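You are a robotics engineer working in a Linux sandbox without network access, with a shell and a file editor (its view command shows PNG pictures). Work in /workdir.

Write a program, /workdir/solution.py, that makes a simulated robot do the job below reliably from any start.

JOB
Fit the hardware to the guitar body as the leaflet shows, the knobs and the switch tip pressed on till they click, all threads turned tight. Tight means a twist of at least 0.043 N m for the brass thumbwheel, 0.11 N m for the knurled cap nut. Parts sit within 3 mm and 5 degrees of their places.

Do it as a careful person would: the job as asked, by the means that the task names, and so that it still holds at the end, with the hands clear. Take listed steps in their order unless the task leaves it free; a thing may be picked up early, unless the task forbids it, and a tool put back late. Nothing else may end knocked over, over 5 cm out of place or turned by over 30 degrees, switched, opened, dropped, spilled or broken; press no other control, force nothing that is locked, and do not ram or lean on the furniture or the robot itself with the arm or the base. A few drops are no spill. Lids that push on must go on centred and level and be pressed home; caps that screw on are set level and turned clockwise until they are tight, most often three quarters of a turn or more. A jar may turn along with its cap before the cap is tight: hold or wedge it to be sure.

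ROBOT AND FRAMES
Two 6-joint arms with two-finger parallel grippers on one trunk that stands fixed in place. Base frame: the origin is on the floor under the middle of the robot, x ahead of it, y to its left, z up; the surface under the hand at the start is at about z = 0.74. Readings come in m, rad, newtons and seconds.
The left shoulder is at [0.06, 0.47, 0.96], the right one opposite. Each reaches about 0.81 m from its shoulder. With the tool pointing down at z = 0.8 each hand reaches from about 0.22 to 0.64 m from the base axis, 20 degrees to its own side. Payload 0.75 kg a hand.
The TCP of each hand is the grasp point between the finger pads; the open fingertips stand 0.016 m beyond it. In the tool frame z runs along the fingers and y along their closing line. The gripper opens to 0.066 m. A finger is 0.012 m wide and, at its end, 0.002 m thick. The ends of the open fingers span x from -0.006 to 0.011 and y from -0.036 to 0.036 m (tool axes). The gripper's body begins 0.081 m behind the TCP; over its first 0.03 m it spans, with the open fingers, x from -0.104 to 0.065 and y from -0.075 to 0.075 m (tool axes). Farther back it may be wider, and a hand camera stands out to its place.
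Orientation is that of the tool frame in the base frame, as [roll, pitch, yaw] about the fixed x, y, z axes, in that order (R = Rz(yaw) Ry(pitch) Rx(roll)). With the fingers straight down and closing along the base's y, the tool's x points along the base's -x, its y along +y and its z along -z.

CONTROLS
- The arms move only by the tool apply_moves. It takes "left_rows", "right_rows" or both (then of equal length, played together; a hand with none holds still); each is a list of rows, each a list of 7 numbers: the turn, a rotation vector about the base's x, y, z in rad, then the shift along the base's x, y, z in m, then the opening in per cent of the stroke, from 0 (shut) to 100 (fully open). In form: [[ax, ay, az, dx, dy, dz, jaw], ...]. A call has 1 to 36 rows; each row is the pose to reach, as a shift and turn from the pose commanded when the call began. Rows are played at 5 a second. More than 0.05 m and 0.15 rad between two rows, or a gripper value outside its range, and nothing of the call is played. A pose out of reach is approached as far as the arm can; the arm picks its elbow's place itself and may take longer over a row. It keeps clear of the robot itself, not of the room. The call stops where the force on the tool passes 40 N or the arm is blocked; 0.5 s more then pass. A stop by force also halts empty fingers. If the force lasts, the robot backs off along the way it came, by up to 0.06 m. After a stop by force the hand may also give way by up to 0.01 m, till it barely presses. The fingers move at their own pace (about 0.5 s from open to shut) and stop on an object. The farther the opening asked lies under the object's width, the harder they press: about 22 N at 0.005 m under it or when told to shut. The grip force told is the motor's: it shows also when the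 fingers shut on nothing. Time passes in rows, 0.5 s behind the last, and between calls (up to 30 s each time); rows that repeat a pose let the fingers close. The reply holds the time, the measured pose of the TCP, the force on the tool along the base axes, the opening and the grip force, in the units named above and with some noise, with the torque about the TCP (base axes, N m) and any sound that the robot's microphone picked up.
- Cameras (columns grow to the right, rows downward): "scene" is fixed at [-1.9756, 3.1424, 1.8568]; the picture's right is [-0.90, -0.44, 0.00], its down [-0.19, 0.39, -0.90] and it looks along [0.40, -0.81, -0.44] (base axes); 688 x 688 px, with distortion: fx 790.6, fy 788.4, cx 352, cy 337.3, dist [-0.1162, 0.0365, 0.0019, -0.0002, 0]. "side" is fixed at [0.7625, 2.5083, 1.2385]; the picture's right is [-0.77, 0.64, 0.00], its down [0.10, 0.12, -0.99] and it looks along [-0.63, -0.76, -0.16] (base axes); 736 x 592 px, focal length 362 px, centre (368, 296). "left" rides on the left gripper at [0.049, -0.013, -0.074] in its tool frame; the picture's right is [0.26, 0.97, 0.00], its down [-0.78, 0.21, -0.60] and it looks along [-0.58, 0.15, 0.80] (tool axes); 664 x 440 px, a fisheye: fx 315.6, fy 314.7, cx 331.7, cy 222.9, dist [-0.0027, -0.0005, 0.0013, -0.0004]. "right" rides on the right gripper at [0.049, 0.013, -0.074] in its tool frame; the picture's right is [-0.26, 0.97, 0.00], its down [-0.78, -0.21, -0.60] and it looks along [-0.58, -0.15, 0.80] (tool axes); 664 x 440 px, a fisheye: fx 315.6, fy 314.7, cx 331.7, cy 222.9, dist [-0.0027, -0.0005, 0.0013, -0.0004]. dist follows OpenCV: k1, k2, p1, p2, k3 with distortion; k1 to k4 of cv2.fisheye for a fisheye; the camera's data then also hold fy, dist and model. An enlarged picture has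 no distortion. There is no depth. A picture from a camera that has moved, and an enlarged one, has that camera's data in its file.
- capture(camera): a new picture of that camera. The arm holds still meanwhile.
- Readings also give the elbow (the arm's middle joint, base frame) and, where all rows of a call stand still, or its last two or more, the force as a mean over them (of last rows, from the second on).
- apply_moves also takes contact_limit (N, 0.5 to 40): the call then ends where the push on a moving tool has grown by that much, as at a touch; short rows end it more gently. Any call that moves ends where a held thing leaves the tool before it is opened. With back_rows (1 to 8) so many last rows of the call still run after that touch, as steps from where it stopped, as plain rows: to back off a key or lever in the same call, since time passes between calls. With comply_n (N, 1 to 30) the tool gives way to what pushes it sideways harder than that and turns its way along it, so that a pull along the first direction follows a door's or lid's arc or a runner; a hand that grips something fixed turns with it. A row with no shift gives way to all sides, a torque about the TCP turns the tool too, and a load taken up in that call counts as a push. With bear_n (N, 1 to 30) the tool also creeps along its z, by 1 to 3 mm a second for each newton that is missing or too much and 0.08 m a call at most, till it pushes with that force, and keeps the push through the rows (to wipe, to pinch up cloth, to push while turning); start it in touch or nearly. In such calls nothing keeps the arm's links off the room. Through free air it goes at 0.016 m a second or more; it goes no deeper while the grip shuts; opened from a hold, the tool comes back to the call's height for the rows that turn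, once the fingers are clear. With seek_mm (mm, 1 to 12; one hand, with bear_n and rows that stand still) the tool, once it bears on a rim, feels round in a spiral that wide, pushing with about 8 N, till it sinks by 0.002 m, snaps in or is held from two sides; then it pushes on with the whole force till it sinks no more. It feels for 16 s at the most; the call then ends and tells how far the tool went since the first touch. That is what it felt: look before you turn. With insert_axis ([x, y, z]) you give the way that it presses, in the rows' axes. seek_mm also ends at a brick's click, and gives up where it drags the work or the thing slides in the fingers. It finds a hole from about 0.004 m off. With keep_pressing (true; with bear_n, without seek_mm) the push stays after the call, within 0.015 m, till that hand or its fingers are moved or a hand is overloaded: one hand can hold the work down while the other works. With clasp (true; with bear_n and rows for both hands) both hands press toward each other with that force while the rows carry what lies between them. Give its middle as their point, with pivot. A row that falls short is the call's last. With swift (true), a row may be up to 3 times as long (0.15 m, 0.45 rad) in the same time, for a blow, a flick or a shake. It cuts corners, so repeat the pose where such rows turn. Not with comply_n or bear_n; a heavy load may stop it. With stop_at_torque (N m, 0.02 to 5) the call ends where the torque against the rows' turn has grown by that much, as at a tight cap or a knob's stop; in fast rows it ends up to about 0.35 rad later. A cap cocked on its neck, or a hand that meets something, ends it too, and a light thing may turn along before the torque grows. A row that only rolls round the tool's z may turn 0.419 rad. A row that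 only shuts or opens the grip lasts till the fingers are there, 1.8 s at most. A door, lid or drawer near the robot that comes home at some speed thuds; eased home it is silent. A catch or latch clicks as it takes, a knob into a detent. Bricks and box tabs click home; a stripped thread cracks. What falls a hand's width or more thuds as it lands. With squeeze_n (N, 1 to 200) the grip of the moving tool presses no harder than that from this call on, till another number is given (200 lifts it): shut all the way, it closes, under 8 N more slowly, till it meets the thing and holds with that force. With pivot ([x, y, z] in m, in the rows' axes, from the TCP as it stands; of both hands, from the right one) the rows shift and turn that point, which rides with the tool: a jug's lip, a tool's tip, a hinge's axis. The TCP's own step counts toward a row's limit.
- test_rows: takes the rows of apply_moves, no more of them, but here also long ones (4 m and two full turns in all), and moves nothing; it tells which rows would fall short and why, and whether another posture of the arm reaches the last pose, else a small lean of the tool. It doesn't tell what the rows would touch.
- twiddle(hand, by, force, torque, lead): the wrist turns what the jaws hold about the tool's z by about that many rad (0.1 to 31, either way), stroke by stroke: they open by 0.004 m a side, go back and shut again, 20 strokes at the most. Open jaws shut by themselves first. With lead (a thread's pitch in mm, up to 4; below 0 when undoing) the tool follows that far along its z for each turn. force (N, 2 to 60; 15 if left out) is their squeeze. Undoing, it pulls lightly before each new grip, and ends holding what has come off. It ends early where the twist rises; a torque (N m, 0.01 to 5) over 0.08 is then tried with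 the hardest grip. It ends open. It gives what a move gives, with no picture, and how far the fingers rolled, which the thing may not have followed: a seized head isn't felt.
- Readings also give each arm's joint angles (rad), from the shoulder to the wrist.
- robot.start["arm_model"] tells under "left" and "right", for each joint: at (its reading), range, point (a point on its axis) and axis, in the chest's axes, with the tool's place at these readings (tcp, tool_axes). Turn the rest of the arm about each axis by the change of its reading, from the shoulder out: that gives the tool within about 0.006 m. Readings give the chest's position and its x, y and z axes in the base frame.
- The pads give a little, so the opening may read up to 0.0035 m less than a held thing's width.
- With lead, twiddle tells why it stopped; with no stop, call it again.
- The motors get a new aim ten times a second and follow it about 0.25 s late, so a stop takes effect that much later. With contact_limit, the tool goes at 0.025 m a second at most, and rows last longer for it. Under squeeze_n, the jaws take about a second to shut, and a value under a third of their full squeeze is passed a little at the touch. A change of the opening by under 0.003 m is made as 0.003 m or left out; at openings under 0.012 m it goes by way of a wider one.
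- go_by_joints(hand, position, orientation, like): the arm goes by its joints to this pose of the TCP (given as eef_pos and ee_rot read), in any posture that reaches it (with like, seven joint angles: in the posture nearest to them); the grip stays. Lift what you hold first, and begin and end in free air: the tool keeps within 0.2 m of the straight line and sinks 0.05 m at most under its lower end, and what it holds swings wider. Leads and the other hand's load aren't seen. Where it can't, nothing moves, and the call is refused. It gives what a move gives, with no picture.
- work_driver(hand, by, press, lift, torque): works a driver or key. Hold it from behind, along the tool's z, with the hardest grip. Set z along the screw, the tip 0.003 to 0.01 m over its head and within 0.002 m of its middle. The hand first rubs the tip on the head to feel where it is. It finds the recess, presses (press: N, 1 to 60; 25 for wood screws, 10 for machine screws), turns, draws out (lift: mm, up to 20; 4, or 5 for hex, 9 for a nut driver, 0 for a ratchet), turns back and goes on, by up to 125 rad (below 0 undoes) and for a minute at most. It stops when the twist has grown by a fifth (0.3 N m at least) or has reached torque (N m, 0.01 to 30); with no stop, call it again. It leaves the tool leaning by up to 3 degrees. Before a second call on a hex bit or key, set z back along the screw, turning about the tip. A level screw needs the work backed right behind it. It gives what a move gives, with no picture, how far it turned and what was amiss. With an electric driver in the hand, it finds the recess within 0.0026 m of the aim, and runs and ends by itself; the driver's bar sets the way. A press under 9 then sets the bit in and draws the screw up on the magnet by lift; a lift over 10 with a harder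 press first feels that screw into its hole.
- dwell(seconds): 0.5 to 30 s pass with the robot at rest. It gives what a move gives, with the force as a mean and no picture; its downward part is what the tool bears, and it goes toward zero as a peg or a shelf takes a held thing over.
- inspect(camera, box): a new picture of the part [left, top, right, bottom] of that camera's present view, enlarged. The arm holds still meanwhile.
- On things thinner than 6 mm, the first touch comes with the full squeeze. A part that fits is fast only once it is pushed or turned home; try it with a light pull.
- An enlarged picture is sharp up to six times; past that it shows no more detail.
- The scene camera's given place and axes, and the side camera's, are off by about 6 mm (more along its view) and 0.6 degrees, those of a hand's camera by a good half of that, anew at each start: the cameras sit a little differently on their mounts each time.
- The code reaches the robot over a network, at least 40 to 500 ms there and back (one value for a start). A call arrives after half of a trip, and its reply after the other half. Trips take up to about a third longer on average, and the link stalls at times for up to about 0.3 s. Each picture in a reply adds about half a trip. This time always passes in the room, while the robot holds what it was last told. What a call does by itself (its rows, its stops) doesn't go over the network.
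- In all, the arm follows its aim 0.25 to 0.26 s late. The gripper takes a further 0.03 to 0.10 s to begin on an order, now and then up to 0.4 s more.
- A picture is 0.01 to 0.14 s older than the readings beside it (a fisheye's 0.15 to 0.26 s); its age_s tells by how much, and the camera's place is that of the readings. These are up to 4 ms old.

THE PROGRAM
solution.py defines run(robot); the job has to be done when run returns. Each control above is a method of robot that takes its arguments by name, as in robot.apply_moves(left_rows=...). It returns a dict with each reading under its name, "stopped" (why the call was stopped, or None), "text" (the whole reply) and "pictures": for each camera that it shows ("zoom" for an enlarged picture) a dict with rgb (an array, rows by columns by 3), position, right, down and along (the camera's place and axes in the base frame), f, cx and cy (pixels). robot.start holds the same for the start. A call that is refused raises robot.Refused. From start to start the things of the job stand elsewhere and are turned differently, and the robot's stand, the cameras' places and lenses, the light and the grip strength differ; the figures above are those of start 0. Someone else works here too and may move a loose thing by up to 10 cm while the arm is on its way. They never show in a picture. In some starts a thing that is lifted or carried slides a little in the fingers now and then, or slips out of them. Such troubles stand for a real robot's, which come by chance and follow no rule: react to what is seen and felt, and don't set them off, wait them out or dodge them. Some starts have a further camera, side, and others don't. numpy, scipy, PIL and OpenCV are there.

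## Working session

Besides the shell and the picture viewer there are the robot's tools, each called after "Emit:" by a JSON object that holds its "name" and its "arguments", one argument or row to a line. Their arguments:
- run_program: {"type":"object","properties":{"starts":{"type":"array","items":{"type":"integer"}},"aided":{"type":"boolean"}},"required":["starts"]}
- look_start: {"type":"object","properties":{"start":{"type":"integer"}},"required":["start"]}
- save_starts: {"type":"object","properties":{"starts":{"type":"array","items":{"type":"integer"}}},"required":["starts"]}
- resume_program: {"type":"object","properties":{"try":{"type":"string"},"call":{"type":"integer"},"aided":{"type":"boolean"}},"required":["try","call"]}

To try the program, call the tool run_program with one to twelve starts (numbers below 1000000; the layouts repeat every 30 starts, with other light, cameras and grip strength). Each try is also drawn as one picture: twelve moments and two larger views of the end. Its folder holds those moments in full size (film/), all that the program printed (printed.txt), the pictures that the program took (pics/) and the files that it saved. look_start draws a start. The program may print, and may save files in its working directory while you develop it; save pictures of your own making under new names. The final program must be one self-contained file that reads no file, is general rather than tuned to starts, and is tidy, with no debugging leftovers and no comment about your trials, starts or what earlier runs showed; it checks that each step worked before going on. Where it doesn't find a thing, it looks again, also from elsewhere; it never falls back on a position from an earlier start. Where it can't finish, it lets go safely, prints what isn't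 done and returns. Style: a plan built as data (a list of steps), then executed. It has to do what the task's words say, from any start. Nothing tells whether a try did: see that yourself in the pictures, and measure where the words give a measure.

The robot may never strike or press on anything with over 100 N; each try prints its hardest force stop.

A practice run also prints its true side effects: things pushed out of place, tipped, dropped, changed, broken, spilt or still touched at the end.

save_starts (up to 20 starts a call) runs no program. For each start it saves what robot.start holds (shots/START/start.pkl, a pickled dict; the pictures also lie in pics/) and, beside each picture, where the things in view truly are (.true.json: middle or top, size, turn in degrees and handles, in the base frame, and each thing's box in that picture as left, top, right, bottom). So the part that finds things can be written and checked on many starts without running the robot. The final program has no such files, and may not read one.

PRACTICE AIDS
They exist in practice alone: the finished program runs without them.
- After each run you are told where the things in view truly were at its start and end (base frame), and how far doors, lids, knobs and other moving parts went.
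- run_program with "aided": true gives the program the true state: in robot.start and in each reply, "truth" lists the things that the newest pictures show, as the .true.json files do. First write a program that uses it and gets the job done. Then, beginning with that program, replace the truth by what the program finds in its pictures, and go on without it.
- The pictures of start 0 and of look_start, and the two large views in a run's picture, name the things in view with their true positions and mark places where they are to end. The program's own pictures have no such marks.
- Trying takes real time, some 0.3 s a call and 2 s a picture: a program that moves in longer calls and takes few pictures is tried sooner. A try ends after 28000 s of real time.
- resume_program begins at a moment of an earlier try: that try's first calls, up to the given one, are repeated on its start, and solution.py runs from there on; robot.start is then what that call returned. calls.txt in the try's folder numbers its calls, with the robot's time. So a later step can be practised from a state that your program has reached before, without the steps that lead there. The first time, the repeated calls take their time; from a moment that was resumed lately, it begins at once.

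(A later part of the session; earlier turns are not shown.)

```bash
cd /workdir; cat src/80_job.py
```

```text
# ---------------------------------------------------------------- looking about and handling parts
# Poses are given for the right arm and mirrored for the left one.

PARKED = (0.28, -0.40, -0.15, 0.0)
SURVEY_VIEWS = [(0.30, -0.40, -0.25, 0.0), (0.57, -0.45, 0.0, -0.3), (0.47, -0.30, -0.25, 0.3),
                (0.32, -0.25, -0.25, 0.3), (0.27, -0.05, -0.25, 0.3)]
SEARCH_VIEWS = [(0.32, -0.06, -0.2, 0.0), (0.42, -0.2, 0.0, 0.8), (0.26, -0.15, -0.25, 0.5)]
GUITAR_VIEWS = [(0.0, 0.0, 0.13, 0.17), (0.2, 1.2, 0.09, 0.17), (0.6, 0.3, 0.02, 0.15)]
GUITAR_FEATURES = np.array([(-120, -120, 0), (50, -110, 20), (50, 110, 0), (-100, 30, 0), (-50, 110, 0)]) * MM
GOOD_MERIT, POOR_MERIT = 0.6, 0.38


class Bench:
    """Both arms, and what they know of the table."""

    def __init__(self, robot):
        self.robot = robot
        self.arms = {side: Arm(robot, side) for side in ("left", "right")}
        self.tracker = Tracker(list(self.arms.values()))
        self.scene = Scene(self.tracker)
        self.arm = None
        self.failed_grasps, self.false_parts = [], []
        self.kept_clear = np.zeros(GRID_X.shape, bool)

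    def view(self, arm, x, y, lean, azimuth):
        return leaning((x, y * arm.mirror, 1.0), lean, azimuth * arm.mirror)

    def park(self, arm):
        arm.rise()
        arm.jump(self.view(arm, *PARKED))

    def use(self, side):
        """Work with one arm; the other one gets out of its way."""
        if self.arm not in (None, self.arms[side]):
            self.park(self.arm)
        self.arm = self.arms[side]
        return self.arm

    def wide_picture(self, tool):
        arm = self.arm
        if arm.jaw < STROKE:
            arm.rise()
            arm.grip(STROKE, 2)
        arm.travel(arm.drawn_in(tool))
        return arm.look()

    def search_guitar(self):
        """Find the guitar by its outline, wherever it lies."""
        for view in SEARCH_VIEWS:
            picture = self.wide_picture(self.view(self.arm, *view))
            for place, guess in guitar_guesses(picture)[:12:4]:
                self.tracker.restart(place)
                if self.tracker.observe(self.arm, picture, guess) is not None:
                    return
        raise Trouble("the guitar body can't be found")

    def glance_at_guitar(self, *in_the_way):
        """The guitar's pose as the arm sees it from where it is, past some parts; or None."""
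        arm = self.arm
        picture = arm.look(carry(self.tracker.guitar, GUITAR_FEATURES))
        for part in list(in_the_way) + ([arm.held.seen_from(arm.tool)] if arm.held else []):
            picture.blockers.append(carry(inverse(arm.camera), part.envelope))
        self.tracker.loosen(0.1 * MM, 0.03 * DEG)
        guitar = self.tracker.observe(arm, picture)
        if guitar is None:
            spread = self.tracker.spread.copy()
            self.tracker.loosen(6 * MM, 2 * DEG)
            guitar = self.tracker.observe(arm, picture)
            if guitar is None:
                self.tracker.spread = spread
        return guitar

    def study_guitar(self, views=GUITAR_VIEWS):
        """Look at the guitar from several sides, which also tells the arm's joint errors."""
        arm = self.arm
        for lean, azimuth, ahead, distance in views:
            middle = carry(self.tracker.guitar, GUITAR_FEATURES.mean(0))
            tool = leaning(middle, lean, azimuth * arm.mirror) @ pose((ahead, 0, -distance))
            arm.travel(arm.drawn_in(pose(X * max(0, 0.3 - tool[0, 3])) @ tool))
            if self.glance_at_guitar() is None:
                self.search_guitar()

    def survey(self):
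        return [self.wide_picture(self.view(self.arm, *view)) for view in SURVEY_VIEWS]

    def look_about(self, place):
        """Chart the neighbourhood of a place anew."""
        azimuth = self.arm.bearing(place)
        tools = [leaning((*place[:2], 1.0), -0.1, azimuth + twist) @ pose(0.1 * X) for twist in (0.6, -0.6)]
        self.scene.update([self.wide_picture(pose(X * max(0, 0.27 - tool[0, 3])) @ tool) for tool in tools])

    def misses(self, guess):
        """How often a part was looked for in vain at a guess's place."""
        return sum(norm((guess.middle - place)[:2]) < 12 * MM for place in self.false_parts)

    def confirmed(self, guess, grasp=None):
        """What really lies where a part was seen. If nothing does, it may have been moved: look about."""
        part = self.examine(guess, grasp)
        if part is None:
            if not self.misses(guess):
                self.look_about(guess.middle)
            self.false_parts.append(guess.middle)
        return part

    def candidate(self, kind):
        """The loose part of a kind to go for: of sure ones that on the guitar or the nearest, else the surest."""
        def rank(part):
            on_table = part.middle[2] < TABLE_Z + BODY_HEIGHT - CAVITY_DEPTH / 2
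            distance = norm(part.middle - self.arms[kind.side].shoulder)
            return max(0, GOOD_MERIT - part.merit) + 0.15 * self.misses(part), on_table, distance

        return min((part for part in self.scene.loose if part.kind is kind), key=rank, default=None)

    def find(self, kind, choose):
        """A loose part of a kind, examined closely. choose(part) gives the grasp to look from, if any."""
        for side in sorted(self.arms, key=lambda side: side != kind.side) * 2:
            for guess in islice(iter(lambda: self.candidate(kind), None), 3):
                part = self.confirmed(guess, choose(guess))
                if part and part.kind is kind:
                    return part
            self.use(side)
            self.scene.update(self.survey())
        raise Trouble(f"no {kind.name} can be found")

    def any_grasp(self, part):
        """Take up the arm that best reaches a part, and give its best grasp if it has one."""
        room = Room(self.scene.heights(part))
        sides = sorted(self.arms, key=lambda side: side != part.kind.side)
        for side in sides:
            for grasp in room.grasps(self.arms[side], part, self.failed_grasps):
                self.use(side)
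                return grasp
        self.use(min(sides, key=lambda side: norm(part.middle - self.arms[side].shoulder)))
        return None

    def hover(self, tool):
        return self.arm.drawn_in(Room(self.scene.heights()).hover(tool))

    def close_picture(self, part, tool):
        arm = self.arm
        arm.jaw = STROKE
        arm.travel(self.hover(tool))
        return arm.look(part.surroundings(12 * MM))

    def from_aside(self, part, azimuth, leans):
        """Tool poses at a part, one from either side of an azimuth, over which the arm can hover."""
        for twist in (1.1, -1.1):
            tools = (leaning(part.middle + Z * 8 * MM, lean, azimuth + twist) @ pose(-Z * FINGER_TIP)
                     for lean in leans)
            yield from islice((tool for tool in tools if self.arm.reaches(raised(tool, HOVER))), 1)

    def examine(self, guess, grasp=None, least=POOR_MERIT):
        """What really lies where a part was seen, or None; doubtful cases get more views."""
        if grasp:
            self.use(guess.kind.side)
        grasp = grasp or self.any_grasp(guess) or Grasp(LEANS[-5], self.arm.bearing(guess.middle) - guess.heading)
        floors = self.scene.floors_at(guess)
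        pictures = [self.close_picture(guess, grasp.tool(guess))]
        pool = readings(pictures[0], guess, floors)[:3]
        part = pool[0]
        uneven = len(floors) > 1 and guess.kind is not WHEEL
        if part.merit > POOR_MERIT and (part.tilt > 8 * DEG or part.merit < GOOD_MERIT or uneven):
            for tool in self.from_aside(part, guess.heading + grasp.twist, LEANS[LEANS >= 0]):
                pictures.append(self.close_picture(part, tool))
                pool += readings(pictures[-1], guess, floors)[:2]
            part = agreed(pictures, pool)
        self.scene.loose = [other for other in self.scene.loose if other is not guess]
        if part.merit < least or self.scene.in_fitted(part):
            return None
        self.scene.loose.append(part)
        return part

    def pick(self, part, grasp):
        """Take a part and lift it. Returns whether that worked."""
        arm, seen = self.arm, part
        way = difference(self.hover(grasp.tool(part)), arm.tool)
        if norm(way[:3]) > 8 * MM or norm(way[3:]) > 0.12:
            picture = self.close_picture(part, grasp.tool(part))
            seen = refined(picture, slid(picture, part, part.kind.edges, 3 * MM), (1.5 * MM, 2.5 * DEG))
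            if seen.merit < min(POOR_MERIT, part.merit - 0.25):
                return False
        tool = grasp.tool(seen)
        arm.grip(grasp.opening(seen), 2)
        arm.move(arm.drawn_in(raised(tool, 0.7 * HOVER)), 12 * MM)
        miss = arm.settle(tool, 1.2 * MM, 0.8 * MM)
        if norm(miss[:3]) < 3.5 * MM:
            arm.grip(0)
        if not -4 * MM < arm.width - seen.width < 2 * MM:
            self.failed_grasps.append(tool)
            self.let_go(grasp.opening(seen))
            return False
        self.scene.loose.remove(part)
        arm.held = grasp.held(seen, arm.tool)
        self.leave_if_stuck()
        arm.move(arm.drawn_in(raised(arm.tool, 0.04)), 12 * MM)
        self.look_in_hand()
        return True

    def leave_if_stuck(self):
        """Let go of a held part that is fast on a pin, rather than pull the guitar up by it."""
        arm = self.arm
        part = arm.held.seen_from(arm.tool)
        pins = carry(self.tracker.guitar, [pin.place for pin in PINS.values()])
        if part.kind.round and any(norm((part.middle - pin)[:2]) < 5 * MM for pin in pins) and arm.holds_fast():
            self.let_go()
            self.scene.loose.append(part)
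            raise Stuck(f"the {part.kind.name} is fast on a pin")

    def look_in_hand(self):
        arm = self.arm
        part = arm.held.seen_from(arm.tool)
        seen = in_hand(arm.look(part.surroundings(5 * MM)), part, arm.tool)
        if seen.merit > POOR_MERIT:
            arm.held = seen.seen_from(inverse(arm.tool))

    def let_go(self, opening=None):
        """Ease off, open the fingers a little and lift the hand clear."""
        arm = self.arm
        at_ease = arm.aim(arm.joints, 0)
        arm.play([at_ease])
        arm.held, arm.jaw = None, opening or min(arm.width + 10 * MM, STROKE)
        self.tracker.loosen(1 * MM, 0.3 * DEG)
        arm.play([at_ease] * 3)
        arm.move(arm.drawn_in(raised(arm.tool, HOVER)), 10 * MM)

    def put_down(self, lean=None):
        """Put the held part on a bare place, with a lean of the hand or else as upright as it can be."""
        arm = self.arm
        if lean is None:
            lean = np.arctan2(-arm.held.frame[0, 2], -arm.held.frame[2, 2])
            lean = np.clip(lean, LEANS[0], LEANS[-1]) if abs(lean) < 65 * DEG else 0.0
        tool = Room(self.scene.heights()).put_down(arm, arm.held, lean, self.kept_clear)
        if tool is None:
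            raise Trouble(f"there is no room for the {arm.held.kind.name}")
        arm.travel(arm.drawn_in(raised(tool, 15 * MM)))
        arm.move(raised(tool, -1 * MM), 5 * MM)
        part = arm.held.seen_from(arm.tool)
        self.let_go()
        self.scene.loose.append(part)

    def restage(self, part):
        """Move a part to a handy place, and nearer to upright if it is not."""
        self.any_grasp(part)
        arm, room = self.arm, Room(self.scene.heights(part))
        righting = [(grasp, righting_lean(part, grasp))
                    for grasp in room.grasps(arm, part, self.failed_grasps,
                                             lambda grasp: righting_lean(part, grasp) is not None)
                    if room.crowding(grasp.tool(part), grasp.opening(part)) < 8]
        plain = [(grasp, grasp.lean) for grasp in islice(room.grasps(arm, part, self.failed_grasps), 12)]
        if not plain or abs(plain[0][0].askew(part)) > 35 * DEG:
            tool = room.rake(arm, part)
            if tool is not None:
                return self.rake(part, tool)
        for grasp, lean in righting + plain:
            if room.put_down(arm, grasp.held(part, grasp.tool(part)), lean, self.kept_clear) is not None:
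                if self.pick(part, grasp):
                    self.put_down(None if part.tilt < 50 * DEG else lean)
                return None
        raise Trouble(f"the {part.kind.name} can't be moved")

    def clear(self, cells):
        """Move the loose parts off some cells."""
        for _ in range(10):
            guesses = [part for part in self.scene.loose if cells[cells_of(part.solid)].any()]
            if not guesses:
                return
            part = self.confirmed(min(guesses, key=lambda part: part.kind.side != self.arm.side))
            if part:
                self.restage(part)
        raise Trouble("loose parts can't be moved out of the way")

    def rake(self, part, tool):
        """Drag a part nearer with the fingertips, from a pose at which they touch it."""
        arm = self.arm
        arm.travel(arm.drawn_in(raised(tool, HOVER)))
        arm.grip(RAKE_OPENING, 3)
        arm.settle(arm.drawn_in(raised(tool, 8 * MM)), 2 * MM, tries=3)
        arm.move(arm.drawn_in(raised(tool, -4 * MM)), 4 * MM)
        arm.move(pose(-unit(tool[:3, 2] * (1, 1, 0)) * RAKE_WAY) @ raised(tool, -4 * MM), 6 * MM)
        arm.move(raised(arm.tool, HOVER), 10 * MM)
        self.look_about(part.middle)
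```

```bash
cd /workdir; cat src/85_steps.py src/90_plan.py
```

```text
# ---------------------------------------------------------------- the steps

WORK_PLACE = np.array([0.335, -0.045])
HANDLE = PINS["near post"]
SWING_AREA = 0.015


def get_ready(bench, step):
    """Calibrate the cameras and the arms, and chart the table."""
    for arm in bench.arms.values():
        arm.jump(pose((0.27, -0.38 * arm.mirror, 0.98), DOWN))
        arm.grip(STROKE, 2)
        picture = arm.look()
        arm.cloth, picture.blockers = cloth_tone(picture), []
        arm.mount = calibrate_mount(picture, arm.mount, STROKE)[0]
    bench.use("right")
    bench.search_guitar()
    bench.study_guitar()
    bench.use("left")
    bench.study_guitar()
    pictures = bench.survey()
    bench.use("right")
    bench.scene.update(pictures + bench.survey(), complete=True)


def towed_through(guitar):
    """The cells that the guitar sweeps when it is towed by its handle to the work place."""
    swept = np.zeros(GRID_X.shape, bool)
    handle, yaw = carry(guitar, HANDLE.place)[:2], yaw_of(guitar)
    way = (WORK_PLACE - handle) / 12
    for _ in range(13):
        frame = flat_pose(*handle, 0, yaw) @ pose(-HANDLE.place)
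        swept |= footprint(placed(BODY_OUTLINE, frame), 25 * MM)
        lever = handle - frame[:2, 3]
        handle, yaw = handle + way, yaw + (lever[0] * way[1] - lever[1] * way[0]) / SWING_AREA
    return swept


def bring_guitar_near(bench, step):
    """Tow the guitar by a bridge post to where a hand can stand upright over each of its threads."""
    for _ in range(4):
        bench.use("right")
        bench.study_guitar(GUITAR_VIEWS[1:2])
        if norm(carry(bench.tracker.guitar, HANDLE.place)[:2] - WORK_PLACE) < 15 * MM:
            bench.kept_clear[:] = False
            return
        bench.kept_clear = towed_through(bench.tracker.guitar)
        bench.clear(bench.kept_clear)
        arm = bench.use("right")

        def grasp(guitar):
            post = carry(guitar, HANDLE.place + Z * 3.5 * MM)
            way = WORK_PLACE - post[:2]
            azimuth = arm.bearing(post) + wrap(2 * (np.arctan2(way[0], -way[1]) - arm.bearing(post))) / 2
            return arm.fingertips_at(post, azimuth)

        arm.jaw = 24 * MM
        arm.travel(arm.drawn_in(raised(grasp(bench.tracker.guitar), 35 * MM)))
        guitar = bench.glance_at_guitar()
        if guitar is None:
            continue
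        tool = grasp(guitar)
        arm.settle(tool, 1.5 * MM, 1 * MM)
        arm.grip(0)
        goal = pose(np.r_[WORK_PLACE - carry(guitar, HANDLE.place)[:2], 0]) @ tool
        lead = np.zeros(3)
        for _ in range(4):
            miss = arm.move(pose(lead) @ goal, 8 * MM)[:3] - lead
            if norm(miss[:2]) < 6 * MM or arm.width < 2 * MM or arm.reply["stopped"]:
                break
            lead = np.clip(lead + miss * (1, 1, 0.5), -40 * MM, 40 * MM)
        bench.let_go(20 * MM)
        bench.search_guitar()
    raise Trouble("the guitar body can't be brought within reach")


def fetch(bench, step):
    """Get the step's part into the hand that fits it, held so that it can be put in its place."""
    arm = bench.arms[step.kind.side]

    def fitting_grasp(part):
        propped = part.kind is not WHEEL and len(bench.scene.floors_at(part)) > 1 and part.middle[2] > (
            TABLE_Z + part.kind.middle[2] + 5 * MM) and part.kind.round
        if part.tilt > 10 * DEG or propped:
            return None
        room = Room(bench.scene.heights(part))
        for grasp in islice(room.grasps(arm, part, bench.failed_grasps, lambda grasp: (
                abs(grasp.lean) <= step.lean and grasp.offset < 10 * MM and abs(grasp.askew(part)) < DEG)), 20):
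            grasp.pad_x = PAD_X if step.lean else 1 * MM
            held = grasp.held(part, grasp.tool(part))
            if next(room.spins(arm, held, bench.tracker.guitar @ step.seat), None) is not None:
                return grasp
        return None

    for _ in range(8):
        bench.clear(footprint(shadow(Part(step.kind, bench.tracker.guitar @ step.seat).solid), 10 * MM))
        part = bench.find(step.kind, fitting_grasp)
        grasp = fitting_grasp(part)
        if grasp is None:
            bench.restage(part)
        elif bench.use(arm.side) and bench.pick(part, grasp):
            return
    raise Trouble(f"the {step.kind.name} can't be picked up")


def line_up(bench, step):
    """Hold the part over its place. Returns the tool pose for each depth of the part's foot in it."""
    arm = bench.arm
    room = Room(bench.scene.heights())
    spin = next(room.spins(arm, arm.held, bench.tracker.guitar @ step.seat), None)
    if spin is None:
        raise Trouble(f"the {step.kind.name} sits badly in the fingers")

    def tool_at(guitar, depth):
        entry = raised(step.seat, step.entry - step.seat[2, 3] - depth)
        tool = guitar @ entry @ flat_pose(0, 0, 0, spin) @ inverse(arm.held.frame)
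        if step.lean:
            return tool
        foot = carry(tool, arm.held.frame[:3, 3])
        tool = pose(rotation=turn_onto(tool[:3, 2], -guitar[:3, 2]) @ tool[:3, :3])
        return pose(foot - carry(tool, arm.held.frame[:3, 3])) @ tool

    for height in (18 * MM, 70 * MM):
        arm.travel(arm.drawn_in(tool_at(bench.tracker.guitar, -height)))
        bench.look_in_hand()
        guitar = bench.glance_at_guitar()
        if guitar is not None:
            return lambda depth: tool_at(guitar, depth)
    raise Trouble("the guitar body is not where it was")


def depth_in(arm, tool_at):
    """How far the held part's foot is below the mouth of its place."""
    foot = arm.held.frame[:3, 3]
    return (carry(tool_at(0), foot) - carry(arm.tool, foot))[2]


def rub(arm, tool, radii):
    """Circle round a pose that lies beyond what the held part touches, once for each radius."""
    middle = carry(tool, arm.held.frame[:3, 3])
    angles = np.arange(1, 8 * len(radii) + 1) * np.pi / 4
    twist = 0 if arm.held.kind.round else 0.35 * np.sin(angles * 0.375) / arm.held.kind.half_length
    arm.follow([flat_pose(*(middle + radius * circle(0, 1, [angle])[0]), yaw * radius) @ pose(-middle) @ tool
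                for radius, angle, yaw in zip(np.repeat(radii, 8), angles, twist + 0 * angles)], keen=0.001)


def is_in(arm, tool_at, step):
    """Whether the held part is past the mouth of its place."""
    return depth_in(arm, tool_at) > min(0.5 * PROBE, 0.4 * step.depth)


def let_down(arm, tool_at, depth):
    """Lower a part that is past the mouth of its place, wiggling it where it binds."""
    for beyond in np.array([1.5, 3.5, 6]) * MM:
        arm.move(tool_at(depth + beyond), 3 * MM)
        if depth_in(arm, tool_at) > depth - 2.5 * MM:
            return True
        rub(arm, tool_at(depth + beyond), [1 * MM])
    arm.move(tool_at(depth + 3.5 * MM), 3 * MM)
    return depth_in(arm, tool_at) > 0.55 * depth


def insert(bench, step):
    """Feel the held part into the mouth of its place and let it down as far as it goes without force."""
    arm = bench.arm
    for attempt in range(5):
        tool_at = line_up(bench, step)
        arm.settle(tool_at(-3.5 * MM), 0.5 * MM, 1.5 * MM)
        arm.move(tool_at(PROBE), 2.5 * MM)
        for radii in np.array([(1, 1.5), (2, 2.5), (3, 3.5), (4, 4.5)])[:4 if attempt else 3] * MM:
            if not is_in(arm, tool_at, step):
                rub(arm, tool_at(PROBE), radii)
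        if is_in(arm, tool_at, step) and let_down(arm, tool_at, step.depth):
            return tool_at
        arm.move(tool_at(-10 * MM), 5 * MM)
    raise Trouble(f"the {step.kind.name} won't go into its place")


def seen_at_seat(bench, step):
    """How high over its place the step's part is seen from where the hand is; infinite if it is not."""
    arm = bench.arm
    guitar = bench.glance_at_guitar(Part(step.kind, bench.tracker.guitar @ step.seat))
    seat = (bench.tracker.guitar if guitar is None else guitar) @ step.seat
    picture = arm.look(Part(step.kind, seat).surroundings(10 * MM))
    shown = step.kind.top() if step.seat[2, 3] < 0 else step.kind
    sight = flat_pose(0, 0, 0, np.arctan2(*(seat - arm.camera)[1::-1, 3]))
    doubt = (np.array([0.03, 0.8, 3]) * MM, 0.5 * DEG)
    lifts = np.arange(0, step.entry - step.seat[2, 3] + 1 * MM, 2.5 * MM)
    part = max((refined(picture, Part(shown, raised(seat, lift)), doubt, sight) for lift in lifts),
               key=lambda part: part.merit)
    off = (inverse(seat) @ part.frame)[:3, 3]
    upright = angle_between(part.frame[:3, 2], seat[:3, 2]) < 4 * DEG
    return off[2] if part.merit > 0.5 and norm(off[:2]) < 2 * MM and upright else np.inf


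def height_at_seat(bench, step):
    """How high over its place the step's part sits. If it seems not to be home, look from aside, too."""
    arm = bench.arm
    arm.grip(STROKE, 2)
    height = seen_at_seat(bench, step)
    part = Part(step.kind, bench.tracker.guitar @ step.seat)
    for tool in bench.from_aside(part, arm.bearing(part.middle), LEANS[LEANS > 20 * DEG]):
        if height > HOME:
            arm.travel(bench.hover(tool))
            height = min(height, seen_at_seat(bench, step))
    return height


def sign_off(bench, step, home):
    """Count a part as fitted if it is home."""
    if not home:
        raise Trouble(f"the {step.kind.name} is not home")
    bench.scene.forget(carry(bench.tracker.guitar, step.seat[:3, 3]))
    bench.tracker.fitted.append(Part(step.kind, step.seat))


def look_if_left_on(bench, step):
    """Note a part that a mishap has left at its place, where wide pictures may not show it."""
    arm = bench.use(step.kind.side)
    seat = bench.tracker.guitar @ step.seat
    top = carry(seat, Z * step.kind.height)
    arm.travel(bench.hover(arm.fingertips_at(top, arm.bearing(top))))
    height = height_at_seat(bench, step)
    bench.scene.forget(top)
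    if height < np.inf:
        bench.scene.loose.append(Part(step.kind, raised(seat, height)))
    else:
        cocked = raised(seat, step.entry - step.seat[2, 3] - min(step.depth, 9 * MM))
        bench.examine(Part(step.kind, cocked), least=GOOD_MERIT)


def push_till_click(arm, tool):
    """Press straight down to a pose's height, harder and harder, until a click is heard. Then ease off."""
    arm.heard, start = "", arm.tool
    for force in (6, 10, 14, 18, 22, 26):
        arm.move(raised(start, arm.tool[2, 3] - start[2, 3] - 3 * MM), press=force)
        if arm.clicked or arm.tool[2, 3] < tool[2, 3] - 5 * MM or arm.force[2] > 30 or arm.reply["stopped"]:
            break
    arm.grip(arm.jaw, 2)
    return arm.clicked


def press_from_above(bench, step, height):
    """Press with shut fingers on a part that sits at a height over its place. Tells if it is home then."""
    arm = bench.arm
    top = carry(bench.tracker.guitar @ step.seat, Z * (step.kind.height + step.kind.crest))
    tool = arm.fingertips_at(top, arm.bearing(top))
    arm.travel(arm.drawn_in(raised(tool, HOVER)))
    arm.grip(0)
    arm.settle(raised(tool, 4 * MM + max(0, height)), 0.6 * MM)
    arm.move(raised(tool, height - 1 * MM), 3 * MM)
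    clicked = push_till_click(arm, tool)
    arm.move(arm.drawn_in(raised(tool, HOVER)))
    return clicked or height_at_seat(bench, step) < HOME


def set_in(bench, step):
    """Lower a part onto its pins or into its cavity."""
    fetch(bench, step)
    insert(bench, step)
    bench.let_go()
    height = height_at_seat(bench, step)
    sign_off(bench, step, height < HOME or height < np.inf and press_from_above(bench, step, height))


def press_on(bench, step):
    """Put a part on its shaft and press it until it clicks."""
    clicked = False
    with suppress(Stuck):
        fetch(bench, step)
        arm = bench.arm
        arm.heard = ""
        tool_at = insert(bench, step)
        clicked = arm.clicked or push_till_click(arm, tool_at(step.entry - step.seat[2, 3]))
        if not clicked:
            bench.look_in_hand()
            if not is_in(arm, tool_at, step):
                raise Trouble(f"the {step.kind.name} missed its shaft")
        bench.let_go()
    if not clicked:
        height = height_at_seat(bench, step)
        clicked = height < np.inf and press_from_above(bench, step, height)
    sign_off(bench, step, clicked)


def roll(arm, joints, angle, pace, **options):
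    """Turn only the wrist, to an angle, with the other joints aimed at the given readings."""
    angles = np.linspace(arm.joints[5], angle, int(abs(angle - arm.joints[5]) / pace) + 2)[1:]
    arm.play([arm.aim(np.r_[joints[:5], value], 0) for value in angles], **options)


def start_thread(bench, step):
    """Set the held part on a thread's end and give it a first turn, until a light pull shows it is on."""
    arm = bench.arm
    for _ in range(5):
        tool_at = line_up(bench, step)
        roll(arm, arm.joints, -WRIST_SWING, 0.4)
        foot = carry(tool_at(0), arm.held.frame[:3, 3])
        start = pose(rotation=turn_onto(arm.tool[:3, 2], tool_at(0)[:3, 2]) @ arm.tool[:3, :3])
        start = pose(foot - carry(start, arm.held.frame[:3, 3])) @ start
        arm.settle(raised(start, 3.5 * MM), 0.5 * MM, 1.5 * MM)
        arm.move(raised(start, -PROBE), 2.5 * MM)
        rub(arm, raised(start, -PROBE), np.array([1.0, 1.5]) * MM)
        centred = pose((*foot[:2], start[2, 3] - PROBE), start)
        roll(arm, arm.joints_for(centred, arm.joints), WRIST_SWING, 0.25)
        if arm.holds_fast():
            return
        arm.move(raised(arm.tool, 10 * MM))
    raise Trouble(f"the {step.kind.name} won't take on its thread")


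def turn_tight(bench, step):
    """Turn a part on its thread, stroke by stroke, until it twice resists with the step's torque."""
    arm = bench.use(step.kind.side)
    opening = 2 * step.kind.half_width + 11 * MM
    axis = carry(bench.tracker.guitar, np.r_[step.seat[:2, 3], step.fingertips + FINGER_TIP])
    arm.travel(raised(leaning(axis, 0, arm.bearing(axis)), HOVER))
    guitar = bench.glance_at_guitar()
    if guitar is not None:
        axis = carry(guitar, np.r_[step.seat[:2, 3], step.fingertips + FINGER_TIP])
    arm.jaw = opening
    arm.move(leaning(axis, 0, arm.bearing(axis)), 10 * MM)
    resisted = False
    for _ in range(12):
        start, end, pace = (0.0, 1.0, 0.05) if resisted else (-WRIST_SWING, WRIST_SWING, 0.2)
        roll(arm, arm.joints_for(leaning(axis, 0, arm.bearing(axis))), start, 0.4)
        tool = pose(axis, turn_onto(arm.tool[:3, 2], -Z) @ arm.tool[:3, :3])
        arm.settle(tool, 1.2 * MM, 1 * MM, tries=4)
        joints = arm.joints_for(tool, arm.joints)
        arm.jaw = 0
        arm.play([arm.aim(joints, 0)] * 3)
        if arm.width > opening - 16 * MM:
            roll(arm, joints, end, pace, stop_at_torque=step.torque)
        gripped = arm.width > opening - 16 * MM
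        resisted = "torque" in (arm.reply["stopped"] or "")
        tight = resisted and start == 0 and arm.joints[5] < 0.6
        arm.grip(opening, 2)
        if tight or not gripped:
            break
    arm.move(raised(arm.tool, HOVER), 10 * MM)
    return tight


def screw_on(bench, step):
    """Put a part on its thread and turn it tight."""
    with suppress(Stuck):
        fetch(bench, step)
        (insert if step.depth > PROBE else start_thread)(bench, step)
        bench.let_go()
    for _ in range(5):
        tight = turn_tight(bench, step)
        height = height_at_seat(bench, step)
        if height == np.inf or tight and height < HOME:
            break
    sign_off(bench, step, tight and height < HOME)


# ---------------------------------------------------------------- the plan

PROBE = 5.5 * MM     # how far past a mouth a part is aimed while it feels for it
HOME = 1.8 * MM      # how much too high a fitted part may seem to sit
WRIST_SWING = 2.8
TRIES = 4


@dataclass
class Step:
    """One step. Heights are those over the guitar's top face."""
    title: str
    action: Callable
    kind: Kind = None
    seat: np.ndarray = None     # the fitted part's pose in the guitar's frame
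    entry: float = 0.0          # the height at which its foot meets the pin or cavity
    depth: float = 0.0          # how far it goes in from there without force
    lean: float = 30 * DEG      # the most that the hand may lean with it
    fingertips: float = 0.0     # the fingertips' height while they turn it
    torque: float = 0.0         # the twist to turn it to


def on_pins(title, action, kind, names, height, depth, **more):
    middle = np.mean([PINS[name].place for name in names], 0)
    return Step(title, action, kind, pose(middle + Z * height * MM), PINS[names[0]].height, depth * MM, **more)


def in_cavity(kind, name):
    return Step(f"{kind.name} into the {name}", set_in, kind, pose(CAVITIES[name] - Z * CAVITY_DEPTH), 0, 11 * MM)


POSTS, STUDS = ("near post", "far post"), ("near stud", "far stud")
PLAN = [
    Step("look over the table", get_ready),
    Step("bring the guitar body within reach", bring_guitar_near),
    *(on_pins(f"thumbwheel onto the {post}", screw_on, WHEEL, [post], 1.3, 13,
              fingertips=3 * MM, torque=0.07) for post in POSTS),
    on_pins("bridge onto the posts", set_in, BRIDGE, POSTS, 8.7, 10),
    on_pins("tailpiece onto the studs", set_in, TAILPIECE, STUDS, 4.8, 19),
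    *(on_pins(f"cap nut onto the {stud}", screw_on, NUT, [stud], 16.5, 1.5, lean=0.0,
              fingertips=21.5 * MM, torque=0.14) for stud in STUDS),
    in_cavity(CREAM_PICKUP, "neck cavity"),
    in_cavity(BLACK_PICKUP, "bridge cavity"),
    *(on_pins(f"knob onto the {shaft}", press_on, KNOB, [shaft], 3.4, 9)
      for shaft in ("first shaft", "second shaft")),
    on_pins("switch tip onto the lever", press_on, TIP, ["lever"], 13.6, 3.7),
]


def recover(bench, step):
    """After a mishap: put down what is held, and look at the guitar and the loose parts anew."""
    arm = bench.arm
    if arm is None:
        return
    with suppress(Stuck):
        if arm.held:
            bench.leave_if_stuck()
            arm.rise()
            bench.put_down()
        else:
            bench.let_go()
    arm.grip(STROKE, 2)
    bench.study_guitar(GUITAR_VIEWS[:2])
    if step.kind:
        bench.scene.update(bench.survey())
        look_if_left_on(bench, step)


def carry_out(bench, step):
    """Do a step, trying again after mishaps. Returns whether it is done."""
    for attempt in range(TRIES):
        try:
            if attempt:
                recover(bench, step)
            step.action(bench, step)
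            return True
        except (Trouble, bench.robot.Refused) as trouble:
            print(f"{step.title}: {trouble}")
    return False


def stand_down(bench):
    """Let go of what is held, on the table if that can be done, and take the hands away."""
    for way_out in (bench.put_down, bench.let_go):
        if bench.arm and bench.arm.held:
            with suppress(Trouble, bench.robot.Refused):
                way_out()
    for arm in bench.arms.values():
        with suppress(Trouble, bench.robot.Refused):
            bench.park(arm)


def run(robot):
    bench = Bench(robot)
    left = list(PLAN)
    while left and carry_out(bench, left[0]):
        print("done:", left.pop(0).title)
    stand_down(bench)
    for step in left:
        print("NOT done:", step.title)
```

```bash
cd /workdir; cat dev/util.py dev/rec.py dev/full.py; cat ed.py st.sh lg.sh; ls runs | tr '\n' ' '; df -h . | tail -1
```

```text
import pickle, json, glob, os, sys, time
for _f in sorted(glob.glob('/workdir/src/*.py')): exec(compile(open(_f).read(),_f,'exec'))
np.set_printoptions(suppress=True,linewidth=170,precision=3)
def loadlog(run):
    L=pickle.load(open(f'/workdir/runs/{run}/log.pkl','rb'))
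    files={}
    for f in sorted(glob.glob(f'/workdir/runs/{run}/pics/*.png'),key=lambda f:int(os.path.basename(f).split('_')[0])):
        files.setdefault(f.split('_')[-1][:-4],[]).append(f)
    cnt={}
    for name,kw,r in L:
        for k,p in r.get('pictures',{}).items():
            i=cnt.get(k,0); cnt[k]=i+1
            if i<len(files.get(k,[])): p['file']=files[k][i]
    return L
def withrgb(p):
    p=dict(p); p['rgb']=cv2.imread(p['file'])[:,:,::-1]; return p
def campose(p): return pose(p['position'],Rotation.from_matrix(np.array([p['right'],p['down'],p['along']]).T).as_matrix())
def readpose(r,h): return pose(r[h+'_eef_pos'],Rotation.from_euler('xyz',r[h+'_ee_rot']).as_matrix())
def overlay(pic,items=(),sc=1,rot=True,text=None,rad=14):
    im=cv2.resize(np.clip(pic.image[:,:,::-1],0,255).astype(np.uint8),None,fx=sc,fy=sc,interpolation=cv2.INTER_CUBIC if sc>1 else cv2.INTER_AREA)
    for uv,col in items:
        for u in uv:
            if np.abs(u).max()<5000: cv2.circle(im,tuple(np.round(((u+.5)*sc-.5)*16).astype(int).tolist()),rad,col,-1,cv2.LINE_AA,4)
    if rot: im=np.ascontiguousarray(im[::-1,::-1])
    if text: cv2.putText(im,text,(4,14),0,.45,(0,255,255),1,cv2.LINE_AA)
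    return im
def edge_overlay(pic,edges,frame,**kw):
    keep,px,_=project_edges(pic,edges.seen_from(frame))
    return overlay(pic,[(px[keep],(0,255,0)),(px[~keep],(255,0,0))],**kw)
def sheet(ims,cols,out='/tmp/a.png'):
    h=max(i.shape[0] for i in ims);w=max(i.shape[1] for i in ims)
    ims=[cv2.copyMakeBorder(i,0,h-i.shape[0],0,w-i.shape[1],0) for i in ims]
    ims+=[np.zeros_like(ims[0])]*(-len(ims)%cols)
    cv2.imwrite(out,np.vstack([np.hstack(ims[i:i+cols]) for i in range(0,len(ims),cols)]))

def shots(run):
    L=loadlog(run); out=[]
    for i,(n,a,r) in enumerate(L):
        if n=='note' and a[0]=='picture':
            j=i-1
            while L[j][0]=='note': j-=1
            r=L[j][2]; d=dict(a[1]); d.update(run=run,i=j,data=r['pictures'].get('zoom') or r['pictures'][d['side']],truth=r.get('truth')); out.append(d)
    return out
def aspicture(d,fingers=True):
    return Picture(withrgb(d['data']),d['camera'],[carry(inverse(d['mount']),s) for s in finger_solids(d['width'])] if fingers else [])

KINDS={k.name:k for ks in LOOKALIKES for k in ks}
def lp(d): return d and Part(KINDS[d[0]],d[1],d[2])
def shot(run,call):
    d=[s for s in shots(run) if s['call']==call][0]; p=aspicture(d); p.cloth=d['cloth']; return d,p
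def part_overlay(p,part,**kw):
    f=inverse(p.camera)@part.frame
    return edge_overlay(p,part.kind.edges(f),f,**kw)
def restore(run,i):
    s=pickle.load(open(f'/workdir/runs/{run}/state{i}.pkl','rb'))
    S=s['start']
    for p in S['pictures'].values(): p['rgb']=np.zeros((440,664,3))
    class R: start=S; Refused=Exception
    b=Bench(R)
    for k,d in s['arms'].items(): b.arms[k].__dict__.update(d)
    b.arm=b.arms.get(s['arm']); b.tracker.__dict__.update(s['tr']); b.scene.__dict__.update(s['scene']); b.__dict__.update(s['bench'])
    b.tracker.fitted=[lp(p) for p in s['fitted']]; b.scene.loose=[lp(p) for p in s['loose']]
    return b
def arm_at(b,L,s):
    a=b.arms[s['side']]; j=s['i']
    while 'right_eef_pos' not in L[j][2]: j-=1
    a.note(L[j][2]); a.mount=s['mount']; a.cloth=s['cloth']; return a
def gtrue(s):
    G=[t for t in s['truth'] or [] if t['name']=='guitar body']
    if G: G=G[0]; return flat_pose(G['centre'][0],G['centre'][1],.782,np.radians(G['yaw']+90))@pose((.003,-.018,0))
import pickle as _pk
class Recorder:
    def __init__(s,robot):
        s.r=robot; s.start=robot.start; s.Refused=robot.Refused; s.log=[]
        s.log.append(('start',{},s.slim(robot.start)))
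    def slim(s,r):
        d={k:v for k,v in r.items() if k!='pictures'}
        d['pictures']={k:{a:b for a,b in v.items() if a!='rgb'} for k,v in r.get('pictures',{}).items()}
        return d
    def __getattr__(s,name):
        def call(**kw):
            try: r=getattr(s.r,name)(**kw)
            except s.Refused as e:
                s.log.append((name,kw,{'refused':str(e)})); raise
            s.log.append((name,kw,s.slim(r))); return r
        return call
    def note(s,*a): s.log.append(('note',a,{}))
    def flush(s): _pk.dump(s.log,open('log.pkl','wb'))


# ======== dev wrapper ========
import sys as _sys, time as _time, traceback as _tb, os as _os
np.set_printoptions(suppress=True,linewidth=200,precision=1)
_NAMES={'thumbwheel':'brass thumbwheel','cap nut':'knurled cap nut','knob':'control knob','tailpiece':'stop tailpiece'}
_KINDS={k.name:k for ks in LOOKALIKES for k in ks}
_S=dict(robot=None,bench=None,depth=0,tag='',base=0)
def _clock():
    for _,_,r in _S['robot'].log[::-1]:
        if 'clock' in r: return r['clock']
def _ncalls(): return _S['base']+sum(l[0] not in('note','start') for l in _S['robot'].log)
def _log(*a): print('%6.1f #%d'%(_clock(),_ncalls()),'  '*_S['depth'],*a,file=_S['out'])
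def _truth(name,near=None):
    name=_NAMES.get(name,name)
    for _,_,r in _S['robot'].log[::-1]:
        T=[t for t in r.get('truth',[]) if t['name']==name]
        if T: return min(T,key=lambda t:norm(np.array(t['centre'])-near)) if near is not None else T[0]
        if r.get('pictures') and name!='guitar body': return None
def _gtrue():
    G=_truth('guitar body')
    if G is None: return None
    return flat_pose(G['centre'][0],G['centre'][1],.782,np.radians(G['yaw']+90))@pose((.003,-.018,0))
def _pt(p,truth=True):
    if p is None: return 'None'
    s='%s %s tilt %.0f head %.0f m%.2f'%(p.kind.name,p.middle*1000,np.degrees(p.tilt),np.degrees(p.heading),p.merit)
    t=truth and _truth(p.kind.name,p.middle)
    if t: s+=' | err %s ttilt %s tyaw %s'%((p.middle-t['centre'])*1000,t['tilt'],t['yaw'])
    return s
def _gr(g): return 'None' if g is None else 'lean %.0f twist %.0f off %.0f'%(np.degrees(g.lean),np.degrees(g.twist),g.offset*1000)
def _wrap(owner,name,after=None,before=None):
    old=owner[name] if isinstance(owner,dict) else getattr(owner,name)
    def new(*a,**k):
        if before is not None: _log(name+'>',before(*a,**k))
        tag=_S['tag']
        if name not in('move','settle','grip'): _S['tag']=name
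        _S['depth']+=before is not None
        try: r=old(*a,**k)
        finally: _S['depth']-=before is not None; _S['tag']=tag
        if after is not None:
            try:
                s=after(r,*a,**k)
                if s is not None: _log(name,s)
            except Exception: _log('logerr',_tb.format_exc()[-300:])
        return r
    if isinstance(owner,dict): owner[name]=new
    else: setattr(owner,name,new)
def _arm(a):
    h=' '.join(l for l in a.reply['text'].splitlines() if 'heard' in l)
    return 'F %s T %s w %.1f %s %s'%(a.force,np.round(a.reply[a.side+'_torque'],2).tolist(),a.width*1000,a.reply['stopped'] or '',h)
def _held(a): return 'None' if a.held is None else '%s rot %s m%.2f'%(a.held.frame[:3,3]*1000,np.degrees(turn_vector(turn_onto(-Z,a.held.frame[:3,2]))),a.held.merit)
def _rel(b,G):
    a=b.arm; s=''
    if a.held is not None and G is not None:
        p=a.held.seen_from(inverse(G)@a.tool); s=' held in G %s tilt %.1f yaw %.1f'%(p.middle*1000,np.degrees(p.tilt),np.degrees(yaw_of(p.frame)))
        t=_truth(p.kind.name,carry(G,p.middle)); Gt=_gtrue()
        if t and Gt is not None: s+=' true %s ttilt %s tyaw %.0f'%(carry(inverse(Gt),t['centre'])*1000,t['tilt'],t['yaw']-np.degrees(yaw_of(Gt)))
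    return s
def _glance(G,b,*x):
    if G is None: return 'NONE'
    Gt=_gtrue(); d=difference(G,b.tracker.guitar)
    return '%s %s place %s %.1f'%(d[:3]*1000,np.degrees(d[3:]),b.tracker.place[:2]*1000,np.degrees(b.tracker.place[2]))+('' if Gt is None else ' true %s %.0f'%(Gt[:2,3]*1000,np.degrees(yaw_of(Gt))))+_rel(b,G)
def _seat(p,b,step):
    s='%.1f'%(p*1000)
    t=_truth(step.kind.name,carry(b.tracker.guitar,step.seat[:3,3])); Gt=_gtrue()
    if t and Gt is not None: s+=' | true off %s foot %.0f tilt %s'%((carry(inverse(Gt),t['centre'])-step.seat[:3,3])[:2]*1000,(t['foot_top_z'][0]-.782)*1000,t['tilt'])
    return s
_G=globals()
_QUIET=('','wide_picture','close_picture','park','use','survey','study_guitar','look_about','examine','search_guitar','let_go')
_wrap(Arm,'move',lambda r,a,*x,**k:None if _S['tag'] in _QUIET and not a.reply['stopped'] else 'miss %s z %.1f %s'%(r[:3]*1000,a.tool[2,3]*1000,_arm(a)))
_wrap(Arm,'grip',lambda r,a,w,*x,**k:None if w==STROKE else '%.0f -> %s'%(w*1000,_arm(a)))
_wrap(Bench,'examine',lambda r,*a,**k:_pt(r),lambda b,g,gr=None,**k:_pt(g,False)+' '+_gr(gr))
_wrap(Bench,'pick',lambda r,b,p,g:str(r),lambda b,p,g:b.arm.side+' '+p.kind.name+' '+_gr(g))
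_wrap(Bench,'look_in_hand',lambda r,b:_held(b.arm),lambda b:_held(b.arm))
_wrap(Bench,'glance_at_guitar',_glance)
_wrap(Tracker,'observe',lambda r,t,a,p,*x:None if r is not None else 'failed')
for _n in('search_guitar','study_guitar','survey','look_about','put_down','restage','rake'): _wrap(Bench,_n,None,lambda b,*a,**k:'')
for _n in('wide_picture','close_picture','park','let_go'): _wrap(Bench,_n)
_wrap(Scene,'update',lambda r,s,*a,**k:'; '.join('%s %.0f %.0f m%.2f'%(p.kind.name,*(p.middle[:2]*1000),p.merit) for p in s.loose))
for _n in('fetch','line_up','insert','start_thread','recover','look_if_left_on'): _wrap(_G,_n,None,lambda *a:'')
_wrap(_G,'turn_tight',lambda r,*a:str(r),lambda *a:'')
_wrap(_G,'push_till_click',lambda r,*a:str(r),lambda *a:'')
_wrap(_G,'depth_in',lambda r,a,t:'%.1f'%(r*1000))
_wrap(_G,'rub',lambda r,a,t,radii,*x,**k:'%s off %s %s'%(np.array(radii)*1000,difference(a.tool,t)[:3]*1000,_arm(a)))
_wrap(_G,'roll',lambda r,a,j,ang,pace,**k:'to %.2f at %.2f z %.1f %s'%(ang,a.joints[5],a.tool[2,3]*1000,_arm(a)))
_wrap(_G,'seen_at_seat',_seat)
_wrap(_G,'press_from_above',lambda r,*a:str(r),lambda *a:'')
_wrap(Arm,'holds_fast',lambda r,*a:str(r))
_oldpicture=Arm.picture
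def _picture(a,data):
    _S['robot'].note('picture',dict(camera=a.camera,tool=a.tool,mount=a.mount,width=a.width,side=a.side,tag=_S['tag'],cloth=a.cloth,held=a.held and _dp(a.held),
        place=_S['bench'] and _S['bench'].tracker.place.copy(),fitted=_S['bench'] and [_dp(p) for p in _S['bench'].tracker.fitted],call=_ncalls()))
    return _oldpicture(a,data)
Arm.picture=_picture
def _dp(p): return (p.kind.name,p.frame,p.merit)
def _lp(d): return Part(_KINDS[d[0]],d[1],d[2])
def _save(b,i):
    _pk.dump(dict(call=_ncalls(),start=_S['start'],arm=b.arm and b.arm.side,
      arms={s:{k:getattr(a,k) for k in('errors','bias','jaw','command','mount','cloth')} for s,a in b.arms.items()},
      tr=dict(place=b.tracker.place,spread=b.tracker.spread),fitted=[_dp(p) for p in b.tracker.fitted],loose=[_dp(p) for p in b.scene.loose],
      scene=dict(board=b.scene.board,foreign=b.scene.foreign),bench={k:getattr(b,k) for k in('failed_grasps','false_parts','kept_clear')}),open(f'state{i}.pkl','wb'))
def _restore(robot,path):
    s=_pk.load(open(path,'rb')); now=robot.start; S=_pk.loads(_pk.dumps(s['start']))
    for p in S['pictures'].values(): p['rgb']=np.zeros((440,664,3))
    robot.start=S; b=_Bench(robot); _S['start']=s['start']; _S['base']=s['call']
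    for k,d in s['arms'].items(): b.arms[k].__dict__.update(d); b.arms[k].note(now); b.arms[k].heard=''
    b.arm=b.arms.get(s['arm']); b.tracker.__dict__.update(s['tr']); b.scene.__dict__.update(s['scene']); b.__dict__.update(s['bench'])
    b.tracker.fitted=[_lp(p) for p in s['fitted']]; b.scene.loose=[_lp(p) for p in s['loose']]
    return b
_Bench=Bench; _run=run; _carry_out=carry_out; _ALL=list(PLAN)
def carry_out(bench,step):
    i=[s is step for s in _ALL].index(True); _save(bench,i); _S['depth']=0; _log('==== STEP',i,step.title); _S['robot'].flush()
    _S['fault']=FAULTS and step.kind and FAULTS[_S['ticket']%len(FAULTS)][i-2]
    return _carry_out(bench,step)
FAULTS=''
def _fault(mode):
    if _S.get('fault')==mode: _S['fault']=None; return True
def _inject(name,mode,act,first=False):
    old=_G[name]
    def new(b,step):
        if first and _fault(mode): raise Trouble('F'+mode)
        r=old(b,step)
        if _fault(mode): act(b); raise Trouble('F'+mode)
        return r
    _G[name]=new
def _drop(b):
    a=b.arm; a.held=None; a.grip(a.width+12*MM,4)
_inject('insert','A',lambda b:b.let_go()); _inject('start_thread','A',lambda b:b.let_go()); _inject('line_up','B',_drop); _inject('fetch','C',None,True)
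def run(robot):
    global Bench, PLAN, print
    robot=_S['robot']=Recorder(robot); _S['out']=open('out.txt','w',buffering=1); _S['start']=robot.log[0][2]
    import builtins; said=[]; _S['ticket']=FAULTS and ticket(BATCH); print0=builtins.print(_S['ticket'],end=' ')
    def print(*a,**k):
        if k: return builtins.print(*a,**k)
        _log('PRINT',*a); said.append(' '.join(map(str,a))[-60:] if a[-1][-4:-1]!=': F' else a[-1][-2:])
        if a[0]=='done:': said.pop()
        if a[0]=='NOT done:': said[-1]='NOT'
    def Bench(r):
        _S['bench']=_restore(r,RESUME[0]) if RESUME else _Bench(r); return _S['bench']
    PLAN=[_ALL[i] for i in STEPS] if STEPS else _ALL[int(RESUME[0].split('state')[-1][:-4]):] if RESUME else _ALL
    t0=_time.process_time()
    try: _run(robot)
    except Exception:
        _tb.print_exc(file=_S['out']); said.append('CRASH '+_tb.format_exc()[-250:])
    finally: robot.flush()
    builtins.print('; '.join(s for s in said if not s.startswith(('done','NOT')))[:300]+' | left %d'%sum(s.startswith('NOT') for s in said) or 'all done','| cpu %.0f rss %d'%(_time.process_time()-t0,__import__('resource').getrusage(0).ru_maxrss/1000))
def ticket(name):
    for i in range(99):
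        try: _os.mkdir(f'/tmp/ticket_{name}_{i}'); return i
        except FileExistsError: pass
def overtighten(bench,step):
    arm=bench.arm; axis=carry(bench.tracker.guitar,np.r_[step.seat[:2,3],step.fingertips+FINGER_TIP]); arm.jaw=2*step.kind.half_width+11*MM
    arm.move(leaning(axis,0,arm.bearing(axis)),10*MM); roll(arm,arm.joints,-1.5,.4)
    tool=pose(axis,turn_onto(arm.tool[:3,2],-Z)@arm.tool[:3,:3]); arm.settle(tool,.7*MM,1*MM); q=arm.joints_for(tool,arm.joints); arm.jaw=0; arm.heard=''
    arm.play([arm.aim(q,0)]*4); v=0
    for k in range(26):
        if k%3==0: arm.look(); _log('OT truth',_truth(step.kind.name,axis))
        v+=.04 if k<12 else .15
        arm.play([arm.aim(q+np.eye(6)[5]*v,0)]*3); _log('OT cmd %.2f at %.3f Tz %.3f'%(v,arm.joints[5]-q[5],arm.reply['right_torque'][2]),_arm(arm))
        if arm.heard: break
    bench.let_go(); arm.look(); _log('OT truth',_truth(step.kind.name,axis))
def sub(f,a,b,n=1):
    f='/workdir/'+f; s=open(f).read(); assert s.count(a)==n,(f,a,s.count(a)); open(f,'w').write(s.replace(a,b))
st () 
{ 
    awk -v s="==== STEP $2 " -v e="==== STEP $(($2+1)) " 'index($0,s){f=1} index($0,e){f=0} f' runs/$1/out.txt | grep -v -e 'look_in_hand>' -e 'line_up>' -e 'fetch>' -e 'grip [0-9][0-9] ' -e 'move miss' -e 'roll to -2.80' | sed 's/ T \[[^]]*\]//; s/stopped in row.*torque grew.*/TQ/; s/  */ /g' | cut -c1-${3:-170}
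}
st "$@"
#!/bin/sh
# lg.sh run from to  (call numbers)
awk -v a=$2 -v b=$3 '{n=substr($2,2)+0; if($2~/^#/ && n>=a && n<=b) print; else if($2!~/^#/) print}' /workdir/runs/$1/out.txt | grep -v -e 'grip [0-9][0-9] ' -e 'look_in_hand>' -e 'line_up>' -e 'fetch>' -e 'pick True' -e 'roll to -2.80' | sed 's/ T \[[^]]*\] w [0-9.]*  $//; s/stopped in row.*torque grew.*/TQ/; s/^ *[0-9.]* #/#/; s/  */ /g; s/; the commanded pose.*//' | cut -c1-${4:-220}
003_start1 004_start0 005_start0 006_start0 007_start0 007_start10 007_start2 007_start9 008_start0 008_start2 008_start5 008_start7 009_start0 010_start0 010_start1 010_start2 010_start20 010_start21 010_start7 011_start0 012_start0 013_start120 013_start150 013_start180 013_start210 013_start240 013_start30 013_start60 013_start90 014_start124 014_start154 014_start184 014_start34 014_start4 014_start64 014_start94 015_start124 015_start154 015_start184 015_start34 015_start4 015_start64 015_start94 016_start32 016_start37 016_start38 016_start40 016_start47 016_start51 016_start54 017_start1 018_start1 019_start0 019_start2 019_start21 019_start26 019_start29 019_start3 019_start4 019_start5 019_start7 019_start8 020_start10 020_start12 020_start13 020_start17 020_start2 020_start20 020_start21 020_start24 020_start3 020_start6 020_start7 020_start9 021_start11 021_start14 021_start15 021_start16 021_start18 021_start19 021_start22 021_start23 021_start25 021_start27 021_start28 021_start9 022_start15 022_start17 022_start18 022_start22 022_start24 022_start25 022_start28 022_start9 023_start1 023_start2 023_start3 023_start4 023_start5 023_start6 024_start31 024_start33 024_start35 024_start36 024_start39 024_start41 /dev/vda        252G  6.8G   75G   9% /
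```

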